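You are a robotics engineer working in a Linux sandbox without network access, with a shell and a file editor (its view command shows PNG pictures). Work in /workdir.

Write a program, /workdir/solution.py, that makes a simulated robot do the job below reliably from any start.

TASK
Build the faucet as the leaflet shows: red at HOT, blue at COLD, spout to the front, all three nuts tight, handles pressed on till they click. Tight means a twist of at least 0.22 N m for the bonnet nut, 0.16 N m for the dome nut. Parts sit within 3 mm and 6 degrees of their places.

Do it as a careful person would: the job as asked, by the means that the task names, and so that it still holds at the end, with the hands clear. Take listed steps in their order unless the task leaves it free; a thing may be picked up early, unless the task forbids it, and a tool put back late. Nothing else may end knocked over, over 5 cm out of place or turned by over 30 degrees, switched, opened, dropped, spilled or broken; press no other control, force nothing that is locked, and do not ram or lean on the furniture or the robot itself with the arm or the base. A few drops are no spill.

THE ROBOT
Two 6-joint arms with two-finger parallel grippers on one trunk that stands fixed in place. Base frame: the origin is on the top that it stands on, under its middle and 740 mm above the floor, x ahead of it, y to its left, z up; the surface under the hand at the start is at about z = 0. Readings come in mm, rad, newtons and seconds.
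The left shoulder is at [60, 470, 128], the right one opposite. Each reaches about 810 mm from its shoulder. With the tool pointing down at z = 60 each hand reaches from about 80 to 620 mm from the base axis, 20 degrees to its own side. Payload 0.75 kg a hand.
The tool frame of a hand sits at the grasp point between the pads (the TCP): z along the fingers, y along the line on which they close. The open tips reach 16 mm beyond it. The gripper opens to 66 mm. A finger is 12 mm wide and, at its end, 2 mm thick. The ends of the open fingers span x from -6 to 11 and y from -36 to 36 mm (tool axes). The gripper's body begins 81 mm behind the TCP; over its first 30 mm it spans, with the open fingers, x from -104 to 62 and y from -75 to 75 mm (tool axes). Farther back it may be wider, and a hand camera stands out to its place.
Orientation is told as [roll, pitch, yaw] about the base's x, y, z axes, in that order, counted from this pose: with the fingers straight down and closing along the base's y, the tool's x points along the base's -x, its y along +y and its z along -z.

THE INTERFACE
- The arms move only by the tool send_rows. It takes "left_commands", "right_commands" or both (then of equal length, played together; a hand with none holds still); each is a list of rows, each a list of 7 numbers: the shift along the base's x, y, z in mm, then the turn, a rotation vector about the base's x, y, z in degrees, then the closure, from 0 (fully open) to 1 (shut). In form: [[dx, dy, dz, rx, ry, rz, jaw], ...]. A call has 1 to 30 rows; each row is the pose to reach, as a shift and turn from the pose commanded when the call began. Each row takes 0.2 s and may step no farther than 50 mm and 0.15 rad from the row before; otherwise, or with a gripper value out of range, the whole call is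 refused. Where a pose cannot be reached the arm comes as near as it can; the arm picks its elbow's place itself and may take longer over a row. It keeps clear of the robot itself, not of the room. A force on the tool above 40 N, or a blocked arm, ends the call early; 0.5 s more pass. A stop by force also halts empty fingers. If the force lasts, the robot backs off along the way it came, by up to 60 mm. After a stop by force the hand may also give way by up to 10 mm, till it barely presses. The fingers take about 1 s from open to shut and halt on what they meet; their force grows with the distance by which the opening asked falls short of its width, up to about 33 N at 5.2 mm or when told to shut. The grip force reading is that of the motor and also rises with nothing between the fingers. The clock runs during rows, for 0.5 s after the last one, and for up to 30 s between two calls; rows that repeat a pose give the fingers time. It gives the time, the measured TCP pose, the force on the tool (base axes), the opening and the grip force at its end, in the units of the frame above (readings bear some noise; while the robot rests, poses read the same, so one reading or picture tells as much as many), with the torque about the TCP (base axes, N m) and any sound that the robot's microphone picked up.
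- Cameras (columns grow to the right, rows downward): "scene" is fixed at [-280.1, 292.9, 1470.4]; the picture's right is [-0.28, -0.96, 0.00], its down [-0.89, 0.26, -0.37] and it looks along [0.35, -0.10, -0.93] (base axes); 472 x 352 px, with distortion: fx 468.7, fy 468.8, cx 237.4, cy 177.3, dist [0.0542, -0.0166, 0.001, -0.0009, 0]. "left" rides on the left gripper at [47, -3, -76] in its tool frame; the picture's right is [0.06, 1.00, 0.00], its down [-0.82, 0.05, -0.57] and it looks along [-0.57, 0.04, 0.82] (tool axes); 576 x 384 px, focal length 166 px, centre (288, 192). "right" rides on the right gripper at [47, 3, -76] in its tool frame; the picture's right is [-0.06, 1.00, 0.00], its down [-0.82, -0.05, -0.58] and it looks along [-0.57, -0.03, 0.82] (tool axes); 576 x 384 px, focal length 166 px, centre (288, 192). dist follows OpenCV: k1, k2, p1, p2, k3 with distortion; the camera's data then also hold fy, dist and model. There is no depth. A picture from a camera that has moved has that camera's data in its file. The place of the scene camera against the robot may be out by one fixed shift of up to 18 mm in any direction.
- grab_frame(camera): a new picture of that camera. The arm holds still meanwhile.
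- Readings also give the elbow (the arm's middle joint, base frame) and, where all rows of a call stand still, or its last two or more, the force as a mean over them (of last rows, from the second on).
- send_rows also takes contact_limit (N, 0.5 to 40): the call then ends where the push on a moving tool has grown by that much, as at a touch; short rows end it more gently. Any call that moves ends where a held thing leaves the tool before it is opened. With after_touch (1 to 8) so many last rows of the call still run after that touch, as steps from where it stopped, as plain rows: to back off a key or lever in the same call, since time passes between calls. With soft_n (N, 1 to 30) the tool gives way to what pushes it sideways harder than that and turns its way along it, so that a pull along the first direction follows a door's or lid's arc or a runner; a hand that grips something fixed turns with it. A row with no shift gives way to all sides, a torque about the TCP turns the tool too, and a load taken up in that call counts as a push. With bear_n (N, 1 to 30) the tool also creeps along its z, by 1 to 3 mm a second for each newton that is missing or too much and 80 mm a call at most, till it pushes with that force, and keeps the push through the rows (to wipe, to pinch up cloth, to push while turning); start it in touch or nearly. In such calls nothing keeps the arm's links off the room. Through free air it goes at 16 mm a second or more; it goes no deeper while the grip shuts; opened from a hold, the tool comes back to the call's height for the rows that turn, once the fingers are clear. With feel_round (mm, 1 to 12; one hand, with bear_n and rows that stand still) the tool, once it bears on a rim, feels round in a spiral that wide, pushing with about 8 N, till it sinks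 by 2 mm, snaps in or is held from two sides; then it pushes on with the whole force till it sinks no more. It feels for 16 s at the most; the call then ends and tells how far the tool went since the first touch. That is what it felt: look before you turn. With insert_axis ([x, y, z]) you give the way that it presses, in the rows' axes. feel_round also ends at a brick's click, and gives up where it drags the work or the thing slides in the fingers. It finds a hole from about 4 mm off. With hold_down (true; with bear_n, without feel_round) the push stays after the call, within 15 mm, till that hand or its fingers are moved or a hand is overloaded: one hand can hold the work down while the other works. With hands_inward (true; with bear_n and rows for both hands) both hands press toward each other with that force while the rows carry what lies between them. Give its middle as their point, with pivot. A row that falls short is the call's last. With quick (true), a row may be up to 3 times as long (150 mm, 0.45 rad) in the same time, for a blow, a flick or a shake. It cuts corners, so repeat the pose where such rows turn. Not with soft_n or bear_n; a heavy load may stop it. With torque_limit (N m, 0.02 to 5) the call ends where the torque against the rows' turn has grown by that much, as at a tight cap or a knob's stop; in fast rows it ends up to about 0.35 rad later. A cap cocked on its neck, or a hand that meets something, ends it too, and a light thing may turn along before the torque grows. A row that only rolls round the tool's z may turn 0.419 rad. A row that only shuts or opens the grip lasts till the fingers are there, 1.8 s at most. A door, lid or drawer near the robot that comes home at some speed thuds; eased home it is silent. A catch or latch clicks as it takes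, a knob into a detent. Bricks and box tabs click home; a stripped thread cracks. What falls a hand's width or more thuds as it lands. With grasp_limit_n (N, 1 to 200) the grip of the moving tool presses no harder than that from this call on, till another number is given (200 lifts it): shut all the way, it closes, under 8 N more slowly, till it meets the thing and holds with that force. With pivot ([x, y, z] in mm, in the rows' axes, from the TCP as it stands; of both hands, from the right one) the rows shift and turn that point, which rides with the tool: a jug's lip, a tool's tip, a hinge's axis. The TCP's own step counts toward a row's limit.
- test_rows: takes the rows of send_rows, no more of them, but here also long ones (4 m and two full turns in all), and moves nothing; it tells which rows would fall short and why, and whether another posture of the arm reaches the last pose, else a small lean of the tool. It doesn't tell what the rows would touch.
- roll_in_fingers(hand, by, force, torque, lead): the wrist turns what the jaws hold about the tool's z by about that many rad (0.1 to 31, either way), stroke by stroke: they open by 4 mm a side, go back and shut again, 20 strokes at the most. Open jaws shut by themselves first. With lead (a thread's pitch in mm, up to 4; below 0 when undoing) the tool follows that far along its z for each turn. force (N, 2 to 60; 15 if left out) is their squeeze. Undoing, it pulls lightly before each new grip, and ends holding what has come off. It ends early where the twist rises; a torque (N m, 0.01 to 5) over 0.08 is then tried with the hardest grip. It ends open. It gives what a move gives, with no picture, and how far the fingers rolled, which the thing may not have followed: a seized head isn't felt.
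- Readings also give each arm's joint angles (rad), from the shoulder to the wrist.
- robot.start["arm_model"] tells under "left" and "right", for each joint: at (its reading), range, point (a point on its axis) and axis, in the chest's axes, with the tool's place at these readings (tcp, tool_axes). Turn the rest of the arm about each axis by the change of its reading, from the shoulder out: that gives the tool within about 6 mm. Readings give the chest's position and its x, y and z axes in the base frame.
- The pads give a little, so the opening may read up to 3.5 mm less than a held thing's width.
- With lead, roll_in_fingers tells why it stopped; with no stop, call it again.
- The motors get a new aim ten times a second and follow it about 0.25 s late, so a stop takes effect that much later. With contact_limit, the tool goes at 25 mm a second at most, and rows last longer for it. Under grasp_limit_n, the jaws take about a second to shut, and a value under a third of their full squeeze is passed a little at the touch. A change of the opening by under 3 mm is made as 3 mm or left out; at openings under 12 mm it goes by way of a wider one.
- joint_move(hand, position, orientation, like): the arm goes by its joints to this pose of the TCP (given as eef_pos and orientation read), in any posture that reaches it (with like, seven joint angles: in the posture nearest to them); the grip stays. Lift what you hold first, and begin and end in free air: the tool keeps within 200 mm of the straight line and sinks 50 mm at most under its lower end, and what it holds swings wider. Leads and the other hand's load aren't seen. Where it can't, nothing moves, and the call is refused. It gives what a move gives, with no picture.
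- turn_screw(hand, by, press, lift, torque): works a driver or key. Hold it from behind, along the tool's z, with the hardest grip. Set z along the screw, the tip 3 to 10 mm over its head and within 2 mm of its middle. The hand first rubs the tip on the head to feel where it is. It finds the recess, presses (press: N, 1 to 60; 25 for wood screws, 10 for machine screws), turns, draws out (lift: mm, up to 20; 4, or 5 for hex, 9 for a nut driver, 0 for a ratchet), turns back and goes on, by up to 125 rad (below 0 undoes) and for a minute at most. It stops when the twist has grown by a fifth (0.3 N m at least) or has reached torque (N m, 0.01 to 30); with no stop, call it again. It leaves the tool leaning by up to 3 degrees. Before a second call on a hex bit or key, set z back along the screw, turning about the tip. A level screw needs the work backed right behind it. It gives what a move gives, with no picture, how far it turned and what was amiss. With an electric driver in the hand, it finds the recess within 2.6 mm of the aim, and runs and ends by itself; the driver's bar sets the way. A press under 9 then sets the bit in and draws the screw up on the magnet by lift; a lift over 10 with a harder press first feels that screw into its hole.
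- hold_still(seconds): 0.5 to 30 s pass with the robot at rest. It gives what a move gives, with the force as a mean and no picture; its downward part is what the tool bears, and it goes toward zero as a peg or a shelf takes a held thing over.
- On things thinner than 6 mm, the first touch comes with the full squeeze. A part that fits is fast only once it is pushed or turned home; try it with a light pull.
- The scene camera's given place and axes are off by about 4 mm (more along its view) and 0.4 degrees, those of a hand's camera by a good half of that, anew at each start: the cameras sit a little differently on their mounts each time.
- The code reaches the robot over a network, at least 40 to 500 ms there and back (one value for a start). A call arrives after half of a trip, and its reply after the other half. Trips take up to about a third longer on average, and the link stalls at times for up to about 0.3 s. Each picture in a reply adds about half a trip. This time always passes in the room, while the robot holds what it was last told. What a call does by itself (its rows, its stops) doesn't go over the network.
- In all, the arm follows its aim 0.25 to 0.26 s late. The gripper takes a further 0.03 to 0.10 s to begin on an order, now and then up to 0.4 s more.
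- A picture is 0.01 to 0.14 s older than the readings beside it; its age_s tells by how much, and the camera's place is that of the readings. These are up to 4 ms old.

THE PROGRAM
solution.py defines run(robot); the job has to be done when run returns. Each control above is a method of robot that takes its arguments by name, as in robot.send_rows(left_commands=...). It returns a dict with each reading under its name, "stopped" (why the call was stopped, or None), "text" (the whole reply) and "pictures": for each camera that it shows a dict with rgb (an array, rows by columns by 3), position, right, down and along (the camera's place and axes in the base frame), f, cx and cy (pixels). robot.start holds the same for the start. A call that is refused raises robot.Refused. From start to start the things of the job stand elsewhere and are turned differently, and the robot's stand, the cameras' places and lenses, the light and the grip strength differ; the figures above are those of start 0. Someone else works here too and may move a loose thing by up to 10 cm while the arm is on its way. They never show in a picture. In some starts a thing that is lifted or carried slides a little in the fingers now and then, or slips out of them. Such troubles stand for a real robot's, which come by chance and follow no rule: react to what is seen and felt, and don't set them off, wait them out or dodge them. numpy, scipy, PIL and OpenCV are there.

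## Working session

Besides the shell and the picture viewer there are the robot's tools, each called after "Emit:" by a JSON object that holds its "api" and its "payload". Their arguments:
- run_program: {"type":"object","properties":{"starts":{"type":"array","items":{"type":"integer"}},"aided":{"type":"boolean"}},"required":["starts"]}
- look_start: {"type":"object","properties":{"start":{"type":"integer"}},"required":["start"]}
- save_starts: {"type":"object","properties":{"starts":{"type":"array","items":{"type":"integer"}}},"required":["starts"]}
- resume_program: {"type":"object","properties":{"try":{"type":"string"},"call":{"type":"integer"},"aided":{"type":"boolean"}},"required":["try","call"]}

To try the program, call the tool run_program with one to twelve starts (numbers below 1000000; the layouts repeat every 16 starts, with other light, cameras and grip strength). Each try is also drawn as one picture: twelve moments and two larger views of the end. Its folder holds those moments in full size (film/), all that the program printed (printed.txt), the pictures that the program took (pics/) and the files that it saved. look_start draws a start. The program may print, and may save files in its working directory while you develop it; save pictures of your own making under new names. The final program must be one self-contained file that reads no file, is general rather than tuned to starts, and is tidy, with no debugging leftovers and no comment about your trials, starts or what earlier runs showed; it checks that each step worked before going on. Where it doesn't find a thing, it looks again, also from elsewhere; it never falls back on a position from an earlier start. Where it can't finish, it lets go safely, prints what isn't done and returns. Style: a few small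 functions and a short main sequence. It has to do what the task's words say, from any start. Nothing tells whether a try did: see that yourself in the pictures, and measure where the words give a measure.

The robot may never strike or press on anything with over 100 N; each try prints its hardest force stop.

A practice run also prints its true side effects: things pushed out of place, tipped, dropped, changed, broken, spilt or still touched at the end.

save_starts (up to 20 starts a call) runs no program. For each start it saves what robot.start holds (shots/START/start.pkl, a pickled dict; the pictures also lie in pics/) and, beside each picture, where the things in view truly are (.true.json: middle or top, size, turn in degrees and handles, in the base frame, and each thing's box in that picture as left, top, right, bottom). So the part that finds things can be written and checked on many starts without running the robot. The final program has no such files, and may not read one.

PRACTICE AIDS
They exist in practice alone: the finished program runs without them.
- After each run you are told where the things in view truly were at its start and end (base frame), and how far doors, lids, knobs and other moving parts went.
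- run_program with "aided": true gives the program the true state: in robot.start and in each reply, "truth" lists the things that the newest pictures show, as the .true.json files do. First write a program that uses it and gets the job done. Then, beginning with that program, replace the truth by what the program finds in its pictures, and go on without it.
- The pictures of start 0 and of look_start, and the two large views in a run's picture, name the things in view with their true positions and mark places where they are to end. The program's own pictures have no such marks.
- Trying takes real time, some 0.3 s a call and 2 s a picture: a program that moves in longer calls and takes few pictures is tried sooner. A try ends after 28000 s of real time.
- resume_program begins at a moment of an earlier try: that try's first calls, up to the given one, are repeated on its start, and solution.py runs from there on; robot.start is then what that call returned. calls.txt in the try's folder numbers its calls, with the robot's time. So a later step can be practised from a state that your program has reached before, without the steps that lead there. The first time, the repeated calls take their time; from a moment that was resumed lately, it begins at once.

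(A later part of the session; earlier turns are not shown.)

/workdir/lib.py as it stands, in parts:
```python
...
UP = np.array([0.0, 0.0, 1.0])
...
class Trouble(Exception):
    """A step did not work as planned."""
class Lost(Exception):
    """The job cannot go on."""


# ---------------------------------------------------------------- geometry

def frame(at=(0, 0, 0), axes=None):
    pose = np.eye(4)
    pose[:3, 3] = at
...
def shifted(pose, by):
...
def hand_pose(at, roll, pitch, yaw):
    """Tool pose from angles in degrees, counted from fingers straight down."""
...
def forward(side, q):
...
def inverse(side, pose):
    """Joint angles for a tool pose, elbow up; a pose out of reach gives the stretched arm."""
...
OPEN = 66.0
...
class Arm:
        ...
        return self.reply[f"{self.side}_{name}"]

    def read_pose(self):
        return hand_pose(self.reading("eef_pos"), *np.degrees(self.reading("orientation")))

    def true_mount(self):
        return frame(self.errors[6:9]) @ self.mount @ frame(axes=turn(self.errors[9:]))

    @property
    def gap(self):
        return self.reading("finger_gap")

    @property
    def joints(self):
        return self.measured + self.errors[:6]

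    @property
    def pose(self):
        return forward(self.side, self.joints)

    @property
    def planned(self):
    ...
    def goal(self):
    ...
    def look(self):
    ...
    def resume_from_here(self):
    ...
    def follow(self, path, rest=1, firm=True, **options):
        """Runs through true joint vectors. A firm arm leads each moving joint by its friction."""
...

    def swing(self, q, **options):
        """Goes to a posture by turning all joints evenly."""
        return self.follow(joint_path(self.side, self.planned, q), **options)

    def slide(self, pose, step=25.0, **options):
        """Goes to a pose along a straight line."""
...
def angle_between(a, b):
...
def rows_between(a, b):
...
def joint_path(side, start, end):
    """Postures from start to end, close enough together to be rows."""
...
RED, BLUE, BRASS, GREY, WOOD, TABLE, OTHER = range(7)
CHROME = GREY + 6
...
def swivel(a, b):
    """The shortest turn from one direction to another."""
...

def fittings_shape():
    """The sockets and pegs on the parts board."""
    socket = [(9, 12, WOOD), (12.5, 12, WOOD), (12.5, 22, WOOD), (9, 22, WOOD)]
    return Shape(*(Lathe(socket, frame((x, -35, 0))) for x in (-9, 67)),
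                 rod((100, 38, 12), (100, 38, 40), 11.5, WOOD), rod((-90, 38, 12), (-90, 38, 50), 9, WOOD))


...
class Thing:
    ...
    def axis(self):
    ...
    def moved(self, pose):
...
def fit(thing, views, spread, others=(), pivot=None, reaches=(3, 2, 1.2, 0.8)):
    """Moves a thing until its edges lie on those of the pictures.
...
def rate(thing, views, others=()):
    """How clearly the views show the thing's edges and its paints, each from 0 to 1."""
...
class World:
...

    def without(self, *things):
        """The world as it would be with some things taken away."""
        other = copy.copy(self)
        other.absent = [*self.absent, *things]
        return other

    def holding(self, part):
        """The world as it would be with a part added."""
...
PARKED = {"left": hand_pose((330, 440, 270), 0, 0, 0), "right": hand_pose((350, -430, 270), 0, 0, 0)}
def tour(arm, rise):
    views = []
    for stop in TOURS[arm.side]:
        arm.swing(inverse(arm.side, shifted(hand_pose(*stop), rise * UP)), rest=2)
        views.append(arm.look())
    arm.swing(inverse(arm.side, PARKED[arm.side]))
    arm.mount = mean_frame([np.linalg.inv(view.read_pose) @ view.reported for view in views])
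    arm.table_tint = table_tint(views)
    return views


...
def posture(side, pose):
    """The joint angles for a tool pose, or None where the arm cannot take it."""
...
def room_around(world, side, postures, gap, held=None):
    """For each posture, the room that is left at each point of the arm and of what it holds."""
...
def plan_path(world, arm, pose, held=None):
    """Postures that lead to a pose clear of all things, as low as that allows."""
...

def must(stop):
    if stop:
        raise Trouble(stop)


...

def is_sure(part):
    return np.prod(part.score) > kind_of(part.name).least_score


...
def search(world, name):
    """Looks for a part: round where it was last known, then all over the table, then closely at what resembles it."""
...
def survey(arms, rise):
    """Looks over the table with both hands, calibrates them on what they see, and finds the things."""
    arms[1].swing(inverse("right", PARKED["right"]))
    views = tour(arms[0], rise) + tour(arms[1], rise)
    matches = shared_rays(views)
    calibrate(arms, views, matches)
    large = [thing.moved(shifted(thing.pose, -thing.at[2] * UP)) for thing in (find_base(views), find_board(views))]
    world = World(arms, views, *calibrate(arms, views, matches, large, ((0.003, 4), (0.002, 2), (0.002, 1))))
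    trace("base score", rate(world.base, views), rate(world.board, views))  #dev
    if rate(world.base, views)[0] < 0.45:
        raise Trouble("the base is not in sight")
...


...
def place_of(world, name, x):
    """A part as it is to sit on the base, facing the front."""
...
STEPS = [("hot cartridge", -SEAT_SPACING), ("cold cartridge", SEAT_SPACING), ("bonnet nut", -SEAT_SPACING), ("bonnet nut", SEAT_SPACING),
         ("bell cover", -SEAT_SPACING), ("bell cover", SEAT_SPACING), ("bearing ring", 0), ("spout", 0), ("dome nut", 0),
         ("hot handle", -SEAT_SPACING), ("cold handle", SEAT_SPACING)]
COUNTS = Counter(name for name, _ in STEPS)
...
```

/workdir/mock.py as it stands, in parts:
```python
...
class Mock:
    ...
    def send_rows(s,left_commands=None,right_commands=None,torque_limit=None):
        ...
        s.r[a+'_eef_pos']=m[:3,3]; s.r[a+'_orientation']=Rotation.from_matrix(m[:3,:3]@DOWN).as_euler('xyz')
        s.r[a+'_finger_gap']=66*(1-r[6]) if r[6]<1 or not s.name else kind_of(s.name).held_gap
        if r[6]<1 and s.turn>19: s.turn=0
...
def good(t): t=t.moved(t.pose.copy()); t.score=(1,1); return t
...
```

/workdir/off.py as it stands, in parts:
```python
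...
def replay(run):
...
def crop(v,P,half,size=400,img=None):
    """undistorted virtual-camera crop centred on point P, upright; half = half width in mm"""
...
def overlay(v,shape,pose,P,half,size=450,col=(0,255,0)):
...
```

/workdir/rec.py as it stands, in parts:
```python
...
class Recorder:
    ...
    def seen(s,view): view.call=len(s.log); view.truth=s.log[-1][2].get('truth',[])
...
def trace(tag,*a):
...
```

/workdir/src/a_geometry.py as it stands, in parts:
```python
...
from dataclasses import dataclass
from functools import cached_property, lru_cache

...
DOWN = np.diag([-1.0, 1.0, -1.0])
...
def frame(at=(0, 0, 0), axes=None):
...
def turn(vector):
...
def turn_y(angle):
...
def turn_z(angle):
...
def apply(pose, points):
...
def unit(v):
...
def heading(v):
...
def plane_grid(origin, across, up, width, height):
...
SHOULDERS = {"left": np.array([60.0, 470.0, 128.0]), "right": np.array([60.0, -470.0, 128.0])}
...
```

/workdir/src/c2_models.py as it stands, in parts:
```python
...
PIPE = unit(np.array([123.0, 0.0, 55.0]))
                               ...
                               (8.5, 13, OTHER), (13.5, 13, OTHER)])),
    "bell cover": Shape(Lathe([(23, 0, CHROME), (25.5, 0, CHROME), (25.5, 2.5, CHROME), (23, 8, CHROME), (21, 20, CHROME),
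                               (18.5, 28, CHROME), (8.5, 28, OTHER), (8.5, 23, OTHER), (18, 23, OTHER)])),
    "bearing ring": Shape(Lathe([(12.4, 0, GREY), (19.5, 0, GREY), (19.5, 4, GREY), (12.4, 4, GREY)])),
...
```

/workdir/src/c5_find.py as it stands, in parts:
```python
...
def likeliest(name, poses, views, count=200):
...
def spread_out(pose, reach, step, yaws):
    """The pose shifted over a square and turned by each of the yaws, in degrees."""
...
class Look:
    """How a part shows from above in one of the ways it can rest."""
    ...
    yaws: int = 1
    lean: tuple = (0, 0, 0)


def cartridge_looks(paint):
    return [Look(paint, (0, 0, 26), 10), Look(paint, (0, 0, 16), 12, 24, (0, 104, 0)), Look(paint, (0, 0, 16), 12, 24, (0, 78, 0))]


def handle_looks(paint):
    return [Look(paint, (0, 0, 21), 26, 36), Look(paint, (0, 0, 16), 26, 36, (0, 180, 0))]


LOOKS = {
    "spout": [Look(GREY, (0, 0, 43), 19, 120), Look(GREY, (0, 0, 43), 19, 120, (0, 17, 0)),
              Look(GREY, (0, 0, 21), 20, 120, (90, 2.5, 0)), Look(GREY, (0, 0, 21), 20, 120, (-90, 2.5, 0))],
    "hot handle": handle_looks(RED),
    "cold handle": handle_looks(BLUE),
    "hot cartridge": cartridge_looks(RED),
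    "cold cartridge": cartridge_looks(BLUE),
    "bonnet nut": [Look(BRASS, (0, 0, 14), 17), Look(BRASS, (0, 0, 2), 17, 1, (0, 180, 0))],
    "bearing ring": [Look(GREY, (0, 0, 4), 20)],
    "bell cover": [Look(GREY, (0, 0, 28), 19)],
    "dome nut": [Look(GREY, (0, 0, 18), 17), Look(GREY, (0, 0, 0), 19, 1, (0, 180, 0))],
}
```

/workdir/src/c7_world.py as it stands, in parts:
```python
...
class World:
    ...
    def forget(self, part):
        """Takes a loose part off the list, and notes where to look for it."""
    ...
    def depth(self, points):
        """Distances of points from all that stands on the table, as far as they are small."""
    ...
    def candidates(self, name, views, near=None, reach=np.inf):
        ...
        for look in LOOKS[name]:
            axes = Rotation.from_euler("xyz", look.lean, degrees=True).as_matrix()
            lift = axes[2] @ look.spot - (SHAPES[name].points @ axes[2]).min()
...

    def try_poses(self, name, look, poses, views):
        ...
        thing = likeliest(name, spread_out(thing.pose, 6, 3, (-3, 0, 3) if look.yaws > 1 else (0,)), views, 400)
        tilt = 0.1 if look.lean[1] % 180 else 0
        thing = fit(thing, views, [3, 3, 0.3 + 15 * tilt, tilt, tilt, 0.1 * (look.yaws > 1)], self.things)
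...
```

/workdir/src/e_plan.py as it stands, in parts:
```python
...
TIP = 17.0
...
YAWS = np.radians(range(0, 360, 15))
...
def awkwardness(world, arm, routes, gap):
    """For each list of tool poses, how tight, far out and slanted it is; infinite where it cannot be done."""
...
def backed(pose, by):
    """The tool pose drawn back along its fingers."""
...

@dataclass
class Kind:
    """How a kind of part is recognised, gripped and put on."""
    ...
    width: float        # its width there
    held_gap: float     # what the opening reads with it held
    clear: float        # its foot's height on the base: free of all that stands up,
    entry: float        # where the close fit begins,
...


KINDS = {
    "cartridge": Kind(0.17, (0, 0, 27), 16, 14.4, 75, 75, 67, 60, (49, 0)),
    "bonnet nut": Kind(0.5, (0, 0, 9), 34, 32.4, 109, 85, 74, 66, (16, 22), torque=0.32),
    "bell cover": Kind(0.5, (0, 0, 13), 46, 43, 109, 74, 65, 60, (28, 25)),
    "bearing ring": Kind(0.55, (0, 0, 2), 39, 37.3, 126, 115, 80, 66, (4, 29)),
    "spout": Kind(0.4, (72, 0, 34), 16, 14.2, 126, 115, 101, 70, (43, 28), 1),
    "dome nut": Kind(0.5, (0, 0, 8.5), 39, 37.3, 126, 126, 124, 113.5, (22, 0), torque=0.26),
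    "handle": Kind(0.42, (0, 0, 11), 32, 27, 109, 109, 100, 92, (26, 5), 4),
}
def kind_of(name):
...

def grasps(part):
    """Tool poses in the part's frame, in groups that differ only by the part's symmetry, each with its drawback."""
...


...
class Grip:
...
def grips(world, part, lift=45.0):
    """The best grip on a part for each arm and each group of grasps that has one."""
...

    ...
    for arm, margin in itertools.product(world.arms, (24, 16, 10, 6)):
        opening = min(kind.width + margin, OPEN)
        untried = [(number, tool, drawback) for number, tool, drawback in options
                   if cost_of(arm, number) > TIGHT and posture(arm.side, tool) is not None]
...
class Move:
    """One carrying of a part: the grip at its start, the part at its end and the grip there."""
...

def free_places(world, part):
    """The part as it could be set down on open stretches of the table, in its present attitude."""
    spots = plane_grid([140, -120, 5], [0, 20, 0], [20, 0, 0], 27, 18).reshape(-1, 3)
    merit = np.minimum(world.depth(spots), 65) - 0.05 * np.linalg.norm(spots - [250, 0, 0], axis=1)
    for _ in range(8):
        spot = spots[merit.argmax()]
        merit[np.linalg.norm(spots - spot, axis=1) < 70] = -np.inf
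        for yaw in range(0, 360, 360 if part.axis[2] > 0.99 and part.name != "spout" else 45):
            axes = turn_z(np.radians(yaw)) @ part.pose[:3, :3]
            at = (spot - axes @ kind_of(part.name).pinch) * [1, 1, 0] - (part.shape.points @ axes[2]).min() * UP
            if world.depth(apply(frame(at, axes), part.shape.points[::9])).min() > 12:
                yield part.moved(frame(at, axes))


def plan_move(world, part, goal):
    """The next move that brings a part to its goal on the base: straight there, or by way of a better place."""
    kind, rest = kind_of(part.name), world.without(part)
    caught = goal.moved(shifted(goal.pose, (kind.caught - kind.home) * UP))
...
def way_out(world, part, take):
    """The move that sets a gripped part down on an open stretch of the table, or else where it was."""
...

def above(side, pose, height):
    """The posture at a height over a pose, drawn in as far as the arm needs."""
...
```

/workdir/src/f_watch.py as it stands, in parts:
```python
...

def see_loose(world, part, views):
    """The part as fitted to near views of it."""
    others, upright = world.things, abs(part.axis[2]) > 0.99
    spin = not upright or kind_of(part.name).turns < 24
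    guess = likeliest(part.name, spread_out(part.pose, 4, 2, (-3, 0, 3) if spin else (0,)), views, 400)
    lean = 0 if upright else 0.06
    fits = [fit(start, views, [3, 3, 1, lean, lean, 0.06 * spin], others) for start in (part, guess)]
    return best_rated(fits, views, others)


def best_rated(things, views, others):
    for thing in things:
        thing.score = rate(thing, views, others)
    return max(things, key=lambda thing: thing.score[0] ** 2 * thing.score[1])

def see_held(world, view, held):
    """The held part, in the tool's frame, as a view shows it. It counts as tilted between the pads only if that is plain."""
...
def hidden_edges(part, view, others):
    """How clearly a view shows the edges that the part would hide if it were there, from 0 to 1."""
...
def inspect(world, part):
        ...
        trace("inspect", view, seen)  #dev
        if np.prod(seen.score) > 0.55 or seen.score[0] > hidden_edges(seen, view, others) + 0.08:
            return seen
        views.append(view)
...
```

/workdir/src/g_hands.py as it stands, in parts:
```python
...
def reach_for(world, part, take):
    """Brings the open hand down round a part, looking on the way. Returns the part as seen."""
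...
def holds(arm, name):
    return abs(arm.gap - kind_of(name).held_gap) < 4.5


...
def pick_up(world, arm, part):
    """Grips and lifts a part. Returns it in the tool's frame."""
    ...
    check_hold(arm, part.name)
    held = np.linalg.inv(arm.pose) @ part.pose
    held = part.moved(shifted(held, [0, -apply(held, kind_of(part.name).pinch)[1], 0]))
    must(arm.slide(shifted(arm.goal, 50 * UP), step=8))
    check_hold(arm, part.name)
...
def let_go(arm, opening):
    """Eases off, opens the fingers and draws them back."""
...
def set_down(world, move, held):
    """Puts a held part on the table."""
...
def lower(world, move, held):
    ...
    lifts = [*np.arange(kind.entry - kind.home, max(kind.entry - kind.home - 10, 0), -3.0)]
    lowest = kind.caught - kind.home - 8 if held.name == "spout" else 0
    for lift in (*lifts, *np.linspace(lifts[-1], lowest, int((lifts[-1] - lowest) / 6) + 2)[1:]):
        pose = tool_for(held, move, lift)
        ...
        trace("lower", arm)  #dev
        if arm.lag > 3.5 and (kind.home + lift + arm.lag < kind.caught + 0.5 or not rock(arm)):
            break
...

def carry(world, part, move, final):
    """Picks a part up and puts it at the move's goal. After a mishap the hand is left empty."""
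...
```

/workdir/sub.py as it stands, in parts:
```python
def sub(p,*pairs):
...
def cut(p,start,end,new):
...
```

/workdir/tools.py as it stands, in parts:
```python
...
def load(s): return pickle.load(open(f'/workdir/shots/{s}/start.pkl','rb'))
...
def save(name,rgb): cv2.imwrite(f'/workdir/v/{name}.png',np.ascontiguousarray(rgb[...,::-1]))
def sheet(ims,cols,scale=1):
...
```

```bash
cd /workdir && cat > /tmp/e1.py <<'E'
from sub import *
# ---- arm: keep in step with the robot's commanded pose
sub('b_arm.py','''    def swing(self, q, **options):
        """Goes to a posture by turning all joints evenly."""
        return self.follow(joint_path(self.side, self.planned, q), **options)
''','''    def swing(self, q):
        """Goes to a posture through free air by turning all joints evenly, starting afresh after a stop."""
        for _ in range(4):
            stop = self.follow(joint_path(self.side, self.planned, q), rest=2) or self.check_step()
            if not stop:
                break
        return stop

    def check_step(self):
        """In free air, takes up the orders anew if the tool rests far from where it was sent. Tells if so."""
        if np.linalg.norm((self.pose - self.goal)[:3, 3]) < 16:
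            return None
        self.resume_from_here()
        return "the arm is out of step with its orders"
''')
sub('d_tour.py','''        arm.swing(inverse(arm.side, shifted(hand_pose(*stop), rise * UP)), rest=2)
''','''        must(arm.swing(inverse(arm.side, shifted(hand_pose(*stop), rise * UP))))
''','''    arm.swing(inverse(arm.side, PARKED[arm.side]))
''','''    must(arm.swing(inverse(arm.side, PARKED[arm.side])))
''')
sub('h_job.py','''    arms[1].swing(inverse("right", PARKED["right"]))
''','''    must(arms[1].swing(inverse("right", PARKED["right"])))
''')
sub('a_geometry.py','''    """The job cannot go on."""
''','''    """The job cannot go on."""


def must(stop):
    if stop:
        raise Trouble(stop)
''')
cut('f_watch.py','def must(stop)','def is_sure','''def go(world, arm, pose, held=None):
    path = plan_path(world, arm, pose, held)
    must(arm.follow(let_down(world, arm, path, held) if held else path) or arm.check_step())


def park(world, arm):
    if np.abs(arm.goal - PARKED[arm.side]).max() > 0.5:
        go(world, arm, PARKED[arm.side])


def travel(world, arm, pose, held=None):
    """Takes one hand to a pose, with the other one out of its way unless that offers a part."""
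    other = world.other_than(arm)
    if not other.shut:
        park(world, other)
    go(world, arm, pose, held)


''')
sub('b_arm.py','''    @property
    def joints(self):''','''    @property
    def shut(self):
        return self.closure == 1

    @property
    def joints(self):''')
sub('c7_world.py','''    def without(self, *things):''','''    def other_than(self, arm):
        return next(other for other in self.arms if other is not arm)

    def without(self, *things):''')
open('/workdir/src/e_plan.py','a').write('''def let_down(world, arm, path, held):
    """A path for carrying: slower, and let down to just over what lies under it, so that a part that slips does not fall far."""
    path = np.array([arm.planned, *path])
    tools = np.array([forward(arm.side, q) for q in path])
    lows = tools[:, 2, 3].copy()
    for k in range(1, len(path) - 1):
        for z in np.arange(lows[k] - 12, 0, -12):
            q = posture(arm.side, shifted(tools[k], (z - tools[k, 2, 3]) * UP))
            if q is None or np.abs(q - path[k]).max() > 1.5 or room_around(world, arm.side, [q], arm.gap, held).min() < 14:
                break
            lows[k] = z
    ways = np.cumsum([0] + [np.linalg.norm((a - b)[:2, 3]) + 120 * angle_between(a, b) for a, b in zip(tools, tools[1:])])
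    heights = (lows - 1.2 * np.maximum(np.abs(ways - ways[:, None]) - 35, 0)).max(1)
    low_path, last = [], tools[0]
    for q, tool, height in list(zip(path, tools, heights))[1:]:
        if height < tool[2, 3]:
            tool = shifted(tool, (height - tool[2, 3]) * UP)
            q = inverse(arm.side, tool)
        if rows_between(last, tool) > 0.01:
            low_path += list(np.linspace([path[0], *low_path][-1], q, int(np.linalg.norm((tool - last)[:3, 3]) / 26) + 2)[1:])
            last = tool
    return low_path + [path[-1]]


''')
E
./py /tmp/e1.py; ./build.sh rec.py; ./py - <<'E'
import pickle,glob,re,numpy as np
# how far does the tool rest from its aim after long free moves?
from lib import *
out=[]
for p in sorted(glob.glob('runs/021_start*/trace.txt')):
    for l in open(p):
        m=re.search(r'(shut|set down|stroke grip): \[.*?\] miss \[(.*?)\]',l)
        if m: out.append(np.linalg.norm(np.array(m[2].split(),float)))
print(np.percentile(out,[50,90,99,100]))
E
```

```text
[ 1.27279221  2.5577331   3.94271569 16.19166452]
```

```bash
cd /workdir && cat > /tmp/e2.py <<'E'
from sub import *
sub('e_plan.py','''        for z in np.arange(lows[k] - 12, 0, -12):
            q = posture(arm.side, shifted(tools[k], (z - tools[k, 2, 3]) * UP))
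            if q is None or np.abs(q - path[k]).max() > 1.5 or room_around(world, arm.side, [q], arm.gap, held).min() < 14:
                break
            lows[k] = z
''','''        for sink in np.arange(apply(tools[k] @ held.pose, held.shape.points)[:, 2].min() - 32, 0, -12)[::-1]:
            q = posture(arm.side, shifted(tools[k], -sink * UP))
            if q is None or np.abs(q - path[k]).max() > 1.5 or room_around(world, arm.side, [q], arm.gap, held).min() < 14:
                break
            lows[k] = tools[k, 2, 3] - sink
''')
sub('e_plan.py','''    held_gap: float     # what the opening reads with it held
''','',
'Kind(0.17, (0, 0, 27), 16, 14.4,','Kind(0.17, (0, 0, 27), 16,',
'(0, 0, 9), 34, 32.4,','(0, 0, 9), 34,','46, 43,','46,','(0, 0, 2), 39, 37.3,','(0, 0, 2), 39,','16, 14.2,','16,','8.5), 39, 37.3,','8.5), 39,',
'(0, 0, 11), 32, 27,','(0, 0, 20), 30,')
cut('e_plan.py','def grasps(part)','@dataclass\nclass Grip','''def upside_down(part):
    return part.axis[2] < -0.7 and part.name != "spout"


def pinching(part, pitch):
    """The tool pose, in a round part's frame, that takes it across its x axis with the fingers pitched from its top."""
    pinch = np.array(kind_of(part.name).pinch)
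    past = 10.5 - pinch[2] if upside_down(part) else 14 if "handle" in part.name else 5
    return frame(pinch, turn_y(pitch) @ DOWN) @ frame((-2 * ("handle" in part.name), 0, past - TIP))


def spout_grasps():
    """Grasps on the pipe. Those from which the camera looks along it, and so cannot place the hub, are less good."""
    for roll, pitch, flip, reach in itertools.product(range(-120, 121, 15), (-25, 0, 25), (0, np.pi), (TIP, 9)):
        axes = turn(np.radians(roll) * PIPE) @ turn_y(np.radians(pitch)) @ turn_z(flip) @ DOWN
        tool = frame(KINDS["spout"].pinch, axes) @ frame((reach - TIP) * UP)
        aslant = np.arccos(abs(unit(apply(tool, (47, 0, -76)) - 21 * UP) @ unit(KINDS["spout"].pinch - 21 * UP)))
        yield [tool], (TIP - reach) / 10 + 20 * max(0.5 - aslant, 0)


def grasps(part):
    """Tool poses in the part's frame, in groups that differ only by the part's symmetry, each with its drawback."""
    if part.name == "spout":
        return list(spout_grasps())
    turns = kind_of(part.name).turns
    first = np.pi / 4 if turns == 4 else heading(part.pose[2, :2]) if abs(part.axis[2]) < 0.97 else 0
    spins = first + np.arange(turns) * 2 * np.pi / turns
    return [([frame(-lower * UP, turn_z(spin)) @ pinching(part, np.radians(pitch)) for spin in spins], lower / 10)
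            for pitch in range(0, 360, 15) for lower in ((0, 19) if "cartridge" in part.name else (0,))]


''')
sub('e_plan.py','''        opening = min(kind.width + margin, OPEN)
''','''        opening = min(kind.width + margin + 5 * upside_down(part), OPEN)
''')
cut('e_plan.py','def free_places','def plan_move','''def free_places(world, part):
    """The part as it could be set down on open stretches of the table, upright or in its present attitude."""
    spots = plane_grid([140, -120, 5], [0, 20, 0], [20, 0, 0], 27, 18).reshape(-1, 3)
    merit = np.minimum(world.depth(spots), 65) - 0.05 * np.linalg.norm(spots - [250, 0, 0], axis=1)
    attitudes = [] if part.name == "spout" else [np.eye(3)]
    if part.name == "spout" or part.axis[2] < 0.9:
        attitudes += [turn_z(yaw) @ part.pose[:3, :3] for yaw in YAWS[::3]]
    for _ in range(8):
        spot = spots[merit.argmax()]
        merit[np.linalg.norm(spots - spot, axis=1) < 70] = -np.inf
        for axes in attitudes:
            at = (spot - axes @ kind_of(part.name).pinch) * [1, 1, 0] - (part.shape.points @ axes[2]).min() * UP
            if world.depth(apply(frame(at, axes), part.shape.points[::9])).min() > 12:
                yield part.moved(frame(at, axes))


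''')
sub('e_plan.py','''def above(side''','''def plan_hand_over(world, part):
    """The move that offers an upside-down part to the other hand, top first, and that hand's grip on it."""
    options = []
    for take in sorted(grips(world, part).values(), key=lambda grip: grip.cost)[:4]:
        taker, grasp = world.other_than(take.arm), np.linalg.inv(part.pose) @ take.tool
        opening = min(kind_of(part.name).width + 24, OPEN)
        for x, spin, quarter in itertools.product((260, 340, 420), YAWS[::2], (0, np.pi)):
            place = part.moved(frame((x, 0, 260), swivel(UP, SHOULDERS[taker.side] * [0, 1, 0]) @ turn_z(spin)))
            tools = place.pose @ grasp, place.pose @ frame(axes=turn_z(heading(grasp[:, 1]) + quarter)) @ pinching(place, 0)
            put, receive = (Grip(arm, 0, tool, opening, awkwardness(world, arm, [[tool, backed(tool, 55)]], opening)[0])
                            for arm, tool in zip((take.arm, taker), tools))
            options.append((take.cost + put.cost + receive.cost, Move(take, place, put), receive))
    cost, move, receive = min(options, key=lambda option: option[0], default=(np.inf, None, None))
    return (move, receive) if cost < np.inf else (None, None)


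def above(side''')
sub('g_hands.py','''    return abs(arm.gap - kind_of(name).held_gap) < 4.5
''','''    return arm.shut and 0.55 * kind_of(name).width < arm.gap < kind_of(name).width + 6
''','''    held = np.linalg.inv(arm.pose) @ part.pose
''','''    if world.other_than(arm).shut:
        let_go(world.other_than(arm), OPEN)
    held = np.linalg.inv(arm.pose) @ part.pose
''','''shifted(arm.goal, 50 * UP), step=8))''','''shifted(arm.goal, (50 if part.name == "spout" else 35) * UP), step=8))''',
'''    lowest = kind.caught - kind.home - 8 if held.name == "spout" else 0
''','''    lowest, gap = kind.caught - kind.home - 8 if held.name == "spout" else 0, arm.gap
''','''        if arm.lag > 3.5 and (kind.home''','''        if abs(arm.gap - gap) > 1:
            break
        if arm.lag > 3.5 and (kind.home''')
cut('g_hands.py','def carry(','# ----','''def hand_over(world, move, held, receive):
    """Offers a held part to the other hand, which takes it and stands it on the table."""
    arm, grasp = move.put.arm, np.linalg.inv(move.goal.pose) @ receive.tool
    travel(world, arm, move.put.tool, held)
    held = see_held(world, arm.look(), held)
    part = held.moved(arm.pose @ held.pose)
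    receive.tool = part.pose @ grasp
    onward = way_out(world, part, receive)
    if onward.goal is part:
        raise Trouble("there is no place to stand it")
    world.loose.append(part)
    try:
        carry(world, part, onward, set_down)
    finally:
        world.loose[:] = [thing for thing in world.loose if thing is not part]


def carry(world, part, move, deliver):
    """Picks a part up and has it delivered. After a mishap the hand is left empty."""
    arm, held = move.take.arm, None
    part = reach_for(world, part, move.take)
    try:
        held = pick_up(world, arm, part)
        deliver(world, move, held)
    except Trouble:
        if held and holds(arm, part.name):
            arm.setbacks.append(arm.pose)
            arm.slide(shifted(arm.goal, 30 * UP), step=6)
            set_down(world, way_out(world, part, move.take), see_held(world, arm.look(), held))
        elif arm.shut:
            world.last_seen[part.name] = arm.pose[:3, 3]
            if deliver is put_on and np.hypot(*(arm.pose - move.put.tool)[:2, 3]) < 30:
                world.mounted.append(move.goal)
            let_go(arm, max(move.take.opening, arm.gap + 8))
        raise


def bring(world, goal):
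    """Makes one move of a part toward its goal on the base, finding the part first if need be."""
    while sum(thing.name == goal.name for thing in world.things) < COUNTS[goal.name]:
        search(world, goal.name)
    part = max((part for part in world.loose if part.name == goal.name), key=lambda part: part.at[1])
    if upside_down(part):
        move, receive = plan_hand_over(world, part)
        deliver = partial(hand_over, receive=receive)
    else:
        move = plan_move(world, part, goal)
        deliver = put_on if move and move.goal is goal else set_down
    if not move:
        world.forget(part)
        raise Trouble("no hand can bring it to its place")
    trace("move", goal.name, move)  #dev
    carry(world, part, move, deliver)


''')
sub('a_geometry.py','cached_property, lru_cache','cached_property, lru_cache, partial')
cut('f_watch.py','def see_loose','def best_rated','''def see_loose(world, part, views):
    """The part as fitted to near views of it."""
    others, level = world.things, abs(part.axis[2]) > 0.995 and part.name.split()[0] != "dome"
    spin = not level or kind_of(part.name).turns < 24
    if part.at[2] > 200:
        starts = [part.moved(part.pose @ frame((x, y, 0))) for x in (-6, 0, 6) for y in (-6, 0, 6)]
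        spread = [3, 3, 3, 0.02, 0.02, 0.02]
    else:
        starts = [part, likeliest(part.name, spread_out(part.pose, 4, 2, (-3, 0, 3) if spin else (0,)), views, 400)]
        spread = [3, 3, 1, 0.06 * (not level), 0.06 * (not level), 0.06 * spin]
    return best_rated([fit(start, views, spread, others) for start in starts], views, others)


''')
sub('f_watch.py','''level = world.things, abs(part.axis[2]) > 0.995 and part.name.split()[0] != "dome"''','''level = world.things, abs(part.axis[2]) > 0.99''')
sub('f_watch.py','''        if np.prod(seen.score) > 0.55 or seen.score[0] > hidden_edges(seen, view, others) + 0.08:
''','''        if np.prod(seen.score) > 0.55 or (part.name != "bearing ring" and seen.score[0] > hidden_edges(seen, view, others) + 0.08):
''')
sub('c2_models.py','''[(23, 0, CHROME), (25.5, 0, CHROME)''','''[(18.3, 0, CHROME), (25.5, 0, CHROME)''','''(18, 23, OTHER)''','''(18.3, 23, OTHER)''')
sub('c5_find.py','''    lean: tuple = (0, 0, 0)
''','''    lean: tuple = (0, 0, 0)  # degrees about z, then x, then y
''','(0, 104, 0)','(0, 0, 104)','(0, 78, 0)','(0, 0, 78)')
cut('c5_find.py','def handle_looks',None,'''def handle_looks(paint):
    return [Look(paint, (0, 0, 21), 26, 36), Look(paint, (0, 0, 16), 26, 36, (0, 0, 180)), Look(paint, (0, 0, 18), 20, 36, (45, 0, 45))]


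LOOKS = {
    "spout": [Look(GREY, (0, 0, 43), 19, 120), Look(GREY, (0, 0, 43), 19, 120, (0, 0, 17)),
              Look(GREY, (0, 0, 21), 20, 120, (0, 90, 2.5)), Look(GREY, (0, 0, 21), 20, 120, (0, -90, 2.5))],
    "hot handle": handle_looks(RED),
    "cold handle": handle_looks(BLUE),
    "hot cartridge": cartridge_looks(RED),
    "cold cartridge": cartridge_looks(BLUE),
    "bonnet nut": [Look(BRASS, (0, 0, 14), 17), Look(BRASS, (0, 0, 2), 17, 1, (0, 0, 180)), Look(BRASS, (0, 0, 8), 13, 24, (0, 0, 90))],
    "bearing ring": [Look(GREY, (0, 0, 4), 20)],
    "bell cover": [Look(GREY, (0, 0, 28), 19), Look(GREY, (0, 0, 2), 25, 1, (0, 0, 180)), Look(GREY, (0, 0, 12), 18, 24, (0, 0, 104))],
    "dome nut": [Look(GREY, (0, 0, 18), 17), Look(GREY, (0, 0, 0), 19, 1, (0, 0, 180)), Look(GREY, (0, 0, 9), 14, 24, (0, 0, 90))],
}


''')
sub('c7_world.py','from_euler("xyz", look.lean','from_euler("zxy", look.lean','look.lean[1] % 180','look.lean[2] % 180')
E
./py /tmp/e2.py; ./build.sh rec.py; cat det.py; grep -n "held_gap" src/* mock.py; sed -i 's/kind_of(s.name).held_gap/kind_of(s.name).width-2/' mock.py; ./py plantest.py 0 15 2 4 14
```

```text
from off import *
import time,sys
tn={'spout':'swivel spout'}
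ims=[]
for s in map(int,sys.argv[1:]):
    arms,views=tourviews(s); t0=time.time()
    W=World(list(arms.values()),views,find_base(views),find_board(views)); out=[]
    for name in LOOKS:
        C=W.candidates(name,views); TT=[t for t in truth(s) if t['name']==tn.get(name,name)]
        got=[]
        for c in C:
            if all(np.linalg.norm(c.middle-g.middle)>(20 if name!='spout' else 60) for g in got): got.append(c)
        n=len(TT); f=lambda c:'%d/%d'%(100*c.score[0],100*c.score[1])
        o=''.join(w[0] for w in name.split())
        for c in got[:n]:
            t=min(TT,key=lambda t:np.linalg.norm(c.middle-t['centre'])); e=np.linalg.norm(c.middle-t['centre']); tl=np.degrees(np.arccos(np.clip(c.axis[2],-1,1)))
            o+=' '+f(c)+(' ERR%.0f'%e if e>13 else '')+(' TILT%.0f/%.0f'%(tl,t['tilt']) if abs(tl-t['tilt'])>6 else '')
        if len(got)>n: o+=' ('+f(got[n])+')'
        W.loose+=got[:n]; out.append(o)
    print(s,'|'.join(out),'%.0fs'%(time.time()-t0),flush=True)
    pickle.dump([(t.name,t.pose) for t in W.things],open(f'/workdir/cal/things{s}.pkl','wb'))
    im=paintim(paint_map(views,0))//2; d=np.min([t.distance(GRID+30*UP) for t in W.fixed],0); im[np.abs(d)<2]=(255,0,255)
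    for t in W.things:
        for p in apply(t.pose,t.shape.points[::5]):
            r,c=((p-GRID[0,0])[:2]/CELL).astype(int)
            if 0<=r<380 and 0<=c<560 and t.name!='leaflet': im[r,c]=255
    save(f'w{s}',im[::-1,::-1])
mock.py:22:        s.r[a+'_finger_gap']=66*(1-r[6]) if r[6]<1 or not s.name else kind_of(s.name).held_gap
0 hc l6/15,15|cc l4|bn l5|bn l5|bc l4|bc l4|br l4|s l13/26,26>413,67 l16/34,50|dn r11/30,30>240,0 l5|hh r9/15,15|ch l8/15,15 41s
15 hc l4|cc l4|bn l5|bn l5|bc l4|bc l4|br l4|s l8/5,5>439,0 l20/35,54|dn r7/15,15|hh r9/15,15|ch r6 28s
2 hc l4|cc l4|bn l6|bn l6|bc l4|bc l4|br l5|s l8/8,25|dn r10/15,15>240,0 l5|hh r6>240,0 l6|ch l9/15,15 17s
4 hc l4|cc l15/15,2>160,144 l17/43,60|bn l6|bn l6|bc l4|bc l4|br l4|s l5|dn r7>140,80 l5|hh r6>140,80 l6|ch r8/15,15 81s
14 hc l4|cc l7/15,15>137,165 l12/30,45|bn l7/15,15|bn l7/15,15|bc l4|bc l4|br l4|s l5|dn r8/15,15>160,0 l5|hh r9/15,15|ch l9/15,15 82s
```

```bash
cd /workdir && cat > /tmp/sp.py <<'E'
from off import *
class A: 
    def __init__(s,side): s.side=side; s.setbacks=[]
G=list(spout_grasps())
for (t,),d in G[96:108]: print(np.round(d,1),apply(np.linalg.inv(t),[0,0,0]))
for s in (0,15):
    W=pickle.load(open(f'/workdir/cal/world{s}.pkl','rb')); W.arms=[A('left'),A('right')]
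    for nm,x in STEPS[:7]:
        W=W.without(max([p for p in W.things if p.name==nm and p in W.loose],key=lambda p:p.at[1])); W.mounted.append(place_of(W,nm,x))
    goal=place_of(W,'spout',0); p=[p for p in W.loose if p.name=='spout'][0]
    for leg in range(3):
        m=plan_move(W,p,goal); print(s,m.cost,G[m.take.group][1],apply(np.linalg.inv(G[m.take.group][0][0]),[0,0,0]))
        if m.goal is goal: break
        W=W.without(p).holding(m.goal); p=m.goal
E
./py /tmp/sp.py; (./py det.py 0 1 2 3 4 5 6 7 > /tmp/d0.txt &  ./py det.py 8 9 10 11 12 13 14 15 > /tmp/d1.txt; wait); cat /tmp/d0.txt /tmp/d1.txt
```

```text
0.0 [79.6  0.   0.4]
0.8 [79.6  0.   8.4]
0.0 [-79.6   0.    0.4]
0.8 [-79.6   0.    8.4]
0.0 [72.  0. 34.]
0.8 [72.  0. 42.]
0.7 [-72.   0.  34.]
0.8 [-72.   0.  42.]
0.0 [50.9  0.  61.2]
0.8 [50.9  0.  69.2]
5.6 [-50.9   0.   61.2]
5.7 [-50.9   0.   69.2]
0 12.645716082715474 0.8 [-79.6  -1.6   6.3]
0 15.924041530381249 0.8 [-79.6  -1.2   7.9]
15 8.444956494585758 0.8 [-79.6   1.6   6.7]
15 20.423114957414743 1.8181905293012606 [-72.3   1.4  41.2]
0 s 72/97 TILT81/90 (37/96)|hh 78/83 (34/25)|ch 80/92 (28/21)|hc 74/62 (49/31)|cc 68/50 (42/16)|bn 87/90 84/84 (49/93)|br 91/92 (69/65)|bc 78/97 79/93 (46/74)|dn 78/91 (46/82) 28s
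1 s 71/86 (39/83)|hh 78/84 (32/21)|ch 80/91 (30/20)|hc 70/61 (36/19)|cc 66/42 (45/25)|bn 82/84 85/70 (41/64)|br 91/91 (67/76)|bc 79/98 74/93 (46/98)|dn 81/94 (53/97) 35s
2 s 72/96 (32/89)|hh 74/82 (36/27)|ch 75/89 (34/35)|hc 65/53 (48/29)|cc 55/51 (46/42)|bn 84/84 79/82 (52/64)|br 88/97 (63/74)|bc 78/98 69/91 (51/84)|dn 79/98 (60/82) 36s
3 s 69/78 (40/81)|hh 76/81 (34/31)|ch 78/89 (33/17)|hc 69/55 (48/40)|cc 62/42 (38/26)|bn 81/85 81/81 (46/60)|br 90/83 (62/64)|bc 79/96 77/78 (42/96)|dn 77/90 (42/96) 34s
4 s 71/88 (42/81)|hh 79/84 (36/22)|ch 81/91 (39/40)|hc 74/61 (42/24)|cc 63/68 (33/14)|bn 81/88 82/87 (46/58)|br 92/86 (63/66)|bc 75/96 79/87 (43/97)|dn 80/95 (42/97) 39s
5 s 68/93 (46/87)|hh 77/79 (26/26)|ch 79/91 (24/22)|hc 75/55 (46/36)|cc 69/46 (33/13)|bn 82/87 80/81 (43/61)|br 90/92 (63/70)|bc 83/97 78/95 (44/99)|dn 78/94 (45/94) 37s
6 s 68/86 (39/96)|hh 77/84 (46/45)|ch 82/91 (27/27)|hc 72/52 (52/31)|cc 65/50 (41/33)|bn 81/83 83/67 (39/57)|br 89/93 (44/96)|bc 75/97 75/95 (48/89)|dn 80/92 (48/98) 37s
7 s 68/80 (37/83)|hh 80/85 (31/22)|ch 79/87 (43/15)|hc 68/52 (41/33)|cc 72/41 (47/24)|bn 80/82 83/74 (36/55)|br 89/87 (67/66)|bc 80/93 75/91 (38/97)|dn 74/89 (49/92) 40s
8 s 69/63 (37/82)|hh 82/85 (32/29)|ch 81/91 (26/24)|hc 64/56 (35/17)|cc 53/35 (35/23)|bn 87/86 84/88 (47/60)|br 89/76 (69/68)|bc 79/94 75/94 (50/90)|dn 75/85 (49/95) 33s
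9 s 70/76 (42/97)|hh 78/85 (30/26)|ch 81/90 (40/36)|hc 71/56 (47/36)|cc 64/71 (51/41)|bn 84/89 86/86 (35/63)|br 92/77 (65/73)|bc 80/98 77/76 (41/93)|dn 80/91 (50/97) 35s
10 s 70/77 (43/96)|hh 77/84 (34/22)|ch 80/88 (34/36)|hc 72/56 (39/22)|cc 65/59 (40/18)|bn 81/85 83/70 (41/63)|br 91/91 (68/75)|bc 77/97 73/97 (41/98)|dn 73/92 (50/95) 35s
11 s 71/81 (41/97)|hh 79/83 (37/25)|ch 80/92 (32/24)|hc 67/50 (44/29)|cc 67/55 (41/34)|bn 85/85 83/86 (61/57)|br 91/88 (66/67)|bc 79/93 78/92 (48/99)|dn 78/94 (41/97) 34s
12 s 70/87 (39/88)|hh 79/83 (29/27)|ch 81/91 (25/21)|hc 72/57 (40/18)|cc 69/47 (34/30)|bn 84/86 88/81 (41/63)|br 90/93 (68/65)|bc 80/97 80/95 (43/97)|dn 78/92 (49/95) 37s
13 s 69/87 (32/90)|hh 77/79 (31/19)|ch 77/90 (26/22)|hc 71/55 (38/23)|cc 68/46 (39/30)|bn 80/81 81/68 (42/62)|br 91/91 (58/73)|bc 76/97 74/97 (48/99)|dn 78/93 (48/99) 37s
14 s 70/85 (35/76)|hh 79/81 (31/27)|ch 80/89 (35/42)|hc 67/53 (46/34)|cc 52/72 (51/40)|bn 83/87 86/70 (64/50)|br 90/86 (58/76)|bc 78/97 78/94 (44/96)|dn 76/92 (45/97) 39s
15 s 70/96 (44/96)|hh 80/83 (33/25)|ch 82/88 (36/21)|hc 67/50 (43/27)|cc 67/52 (34/29)|bn 86/91 87/73 (40/65)|br 90/95 (68/67)|bc 78/95 77/95 (43/97)|dn 82/94 (45/94) 34s
```

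```bash
cd /workdir && cat > /tmp/sp2.py <<'E'
from off import *
import sys
np.set_printoptions(precision=2)
for run in sys.argv[1:]:
    D,arms,views=replay(run); V={v.call:v for v in views}; base=None; k=0
    things=[Thing(n,p) for n,p in next(n for n in D['notes'] if n[1]=='things')[2] if n in('board','fittings','leaflet')]
    for n in D['notes']:
        if n[1]!='fit': continue
        _,_,tag,call,name,pose,score=n
        if tag=='base': base=Thing('base',pose)
        if tag!='held' or name!='spout': continue
        k+=1
        if k>(12 if run[-2:] in('48','63') else 3): break
        v=V[call]; th=Thing(name,pose); d=pose[:3,:3]@unit(np.array([72,0,13.]))
        T=[t for t in v.truth if t['name']=='swivel spout'][0]
        out=[]
        for s in (-12,-8,-4,0,4,8,12):
            pinch=v.tool@frame((0,0,12))
            f=fit(th.moved(shifted(pose,s*d)),[v],[1.5,.2,1.5,.08,.03,.02],[base]+things,pinch); sc=rate(f,[v],[base]+things)
            out.append('%5.1f:%.2f'%((f.at-th.at)@d,sc[0]))
        print(run[-2:],call,'true along %.1f'%((T['centre']-th.middle)@d),*out,flush=True)
E
./py /tmp/sp2.py 021_start48 021_start63 021_start53 021_start57 021_start58
```

```text
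48 406 true along 5.2 -11.7:0.57  -8.2:0.56  -4.4:0.71  -0.5:0.74   3.9:0.71   7.7:0.56  11.8:0.49
48 409 true along 1.1 -13.3:0.61  -8.1:0.63  -4.9:0.66  -0.6:0.73   3.1:0.74   8.7:0.62  13.0:0.53
48 426 true along -0.9 -11.3:0.49  -7.6:0.54  -3.1:0.75  -0.3:0.75   1.2:0.76   8.4:0.62  11.8:0.61
48 444 true along 7.1 -12.0:0.57  -8.7:0.57  -4.4:0.67  -0.4:0.68   4.1:0.73   7.2:0.73  10.5:0.60
48 447 true along 8.9 -13.1:0.61  -8.8:0.60  -4.5:0.67  -0.8:0.67   3.7:0.62   8.7:0.54  12.3:0.55
48 452 true along 9.9 -12.1:0.56  -9.1:0.61  -3.9:0.66  -0.5:0.67   4.5:0.63   7.6:0.60  11.7:0.53
48 457 true along 11.2 -12.3:0.53  -8.6:0.57  -4.5:0.62   0.2:0.62   4.2:0.61   8.7:0.56  12.0:0.54
48 459 true along 13.4 -11.2:0.60  -7.9:0.63  -4.3:0.66  -0.2:0.63   4.5:0.63   7.9:0.61  12.1:0.53
63 383 true along 0.6 -12.0:0.54  -7.7:0.64  -3.1:0.77   0.1:0.77   3.1:0.75   7.5:0.58  12.6:0.53
63 385 true along -1.2 -11.6:0.53  -7.4:0.64  -4.2:0.70   0.2:0.76   3.1:0.73   8.0:0.63  12.0:0.65
63 403 true along 0.3 -10.8:0.62  -7.9:0.75  -3.3:0.77   1.1:0.80   2.6:0.79   7.8:0.70  12.1:0.60
63 405 true along 0.7 -10.8:0.64  -7.5:0.65  -4.7:0.72   0.4:0.75   3.2:0.71   7.5:0.56  12.5:0.56
63 411 true along 0.8 -11.5:0.65  -7.4:0.63  -4.4:0.69   0.4:0.73   2.1:0.70   8.2:0.60  12.6:0.57
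63 417 true along 0.2 -11.3:0.65  -7.8:0.61  -4.3:0.72   0.3:0.71   2.1:0.67   9.0:0.63  11.8:0.56
63 423 true along -0.6 -11.1:0.65  -7.3:0.62  -4.5:0.73   0.2:0.72   2.3:0.69   9.1:0.66  11.8:0.58
63 433 true along -0.5 -11.6:0.62  -7.5:0.65  -3.5:0.74   0.5:0.74   3.1:0.68   8.1:0.60  12.7:0.55
53 393 true along 2.1 -12.2:0.55  -6.3:0.73  -3.7:0.74  -0.5:0.75   3.2:0.76   7.0:0.73  11.9:0.53
53 395 true along 3.2 -11.2:0.55  -6.5:0.70  -2.6:0.72  -0.1:0.72   2.3:0.72   7.6:0.68  11.7:0.54
53 402 true along 3.8 -11.4:0.55  -6.3:0.71  -3.0:0.73  -0.4:0.73   3.0:0.73   7.2:0.70  12.0:0.54
57 388 true along -0.4 -11.5:0.61  -5.7:0.80  -2.9:0.81  -0.4:0.82   2.1:0.83   6.0:0.81  11.8:0.59
57 390 true along -4.1 -11.0:0.59  -6.6:0.79  -2.3:0.80  -0.1:0.80   2.5:0.80   6.4:0.77  11.9:0.56
57 397 true along -3.4 -11.4:0.58  -5.4:0.79  -2.1:0.80  -0.3:0.80   1.8:0.80   5.9:0.78  12.0:0.56
58 414 true along 5.5 -11.6:0.57  -5.6:0.79  -3.3:0.79  -0.2:0.80   2.4:0.79   6.9:0.76  11.7:0.60
58 416 true along 3.4 -11.8:0.60  -5.0:0.79  -1.8:0.80   0.5:0.81   3.0:0.82   6.0:0.82  11.5:0.59
58 419 true along 3.5 -12.1:0.61  -5.2:0.79  -2.4:0.80  -0.1:0.80   2.0:0.81   6.4:0.78  11.7:0.57
```

```bash
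cd /workdir && cat > /tmp/sp3.py <<'E'
from off import *
D,arms,views=replay('021_start48'); V={v.call:v for v in views}; ims=[]
for n in D['notes']:
    if n[1]=='fit' and n[2]=='held' and n[3] in(444,447,459):
        v=V[n[3]]; th=Thing('spout',n[5]); d=th.pose[:3,:3]@unit(np.array([72,0,13.])); P=apply(th.pose,(10,0,15))
        ims+=[crop(v,P,55,400)[0],overlay(v,th.shape,th.pose,P,55,400),overlay(v,th.shape,shifted(th.pose,9*d),P,55,400)]
save('s',sheet(ims,3,1))
E
./py /tmp/sp3.py
```

```text
(no output)
```

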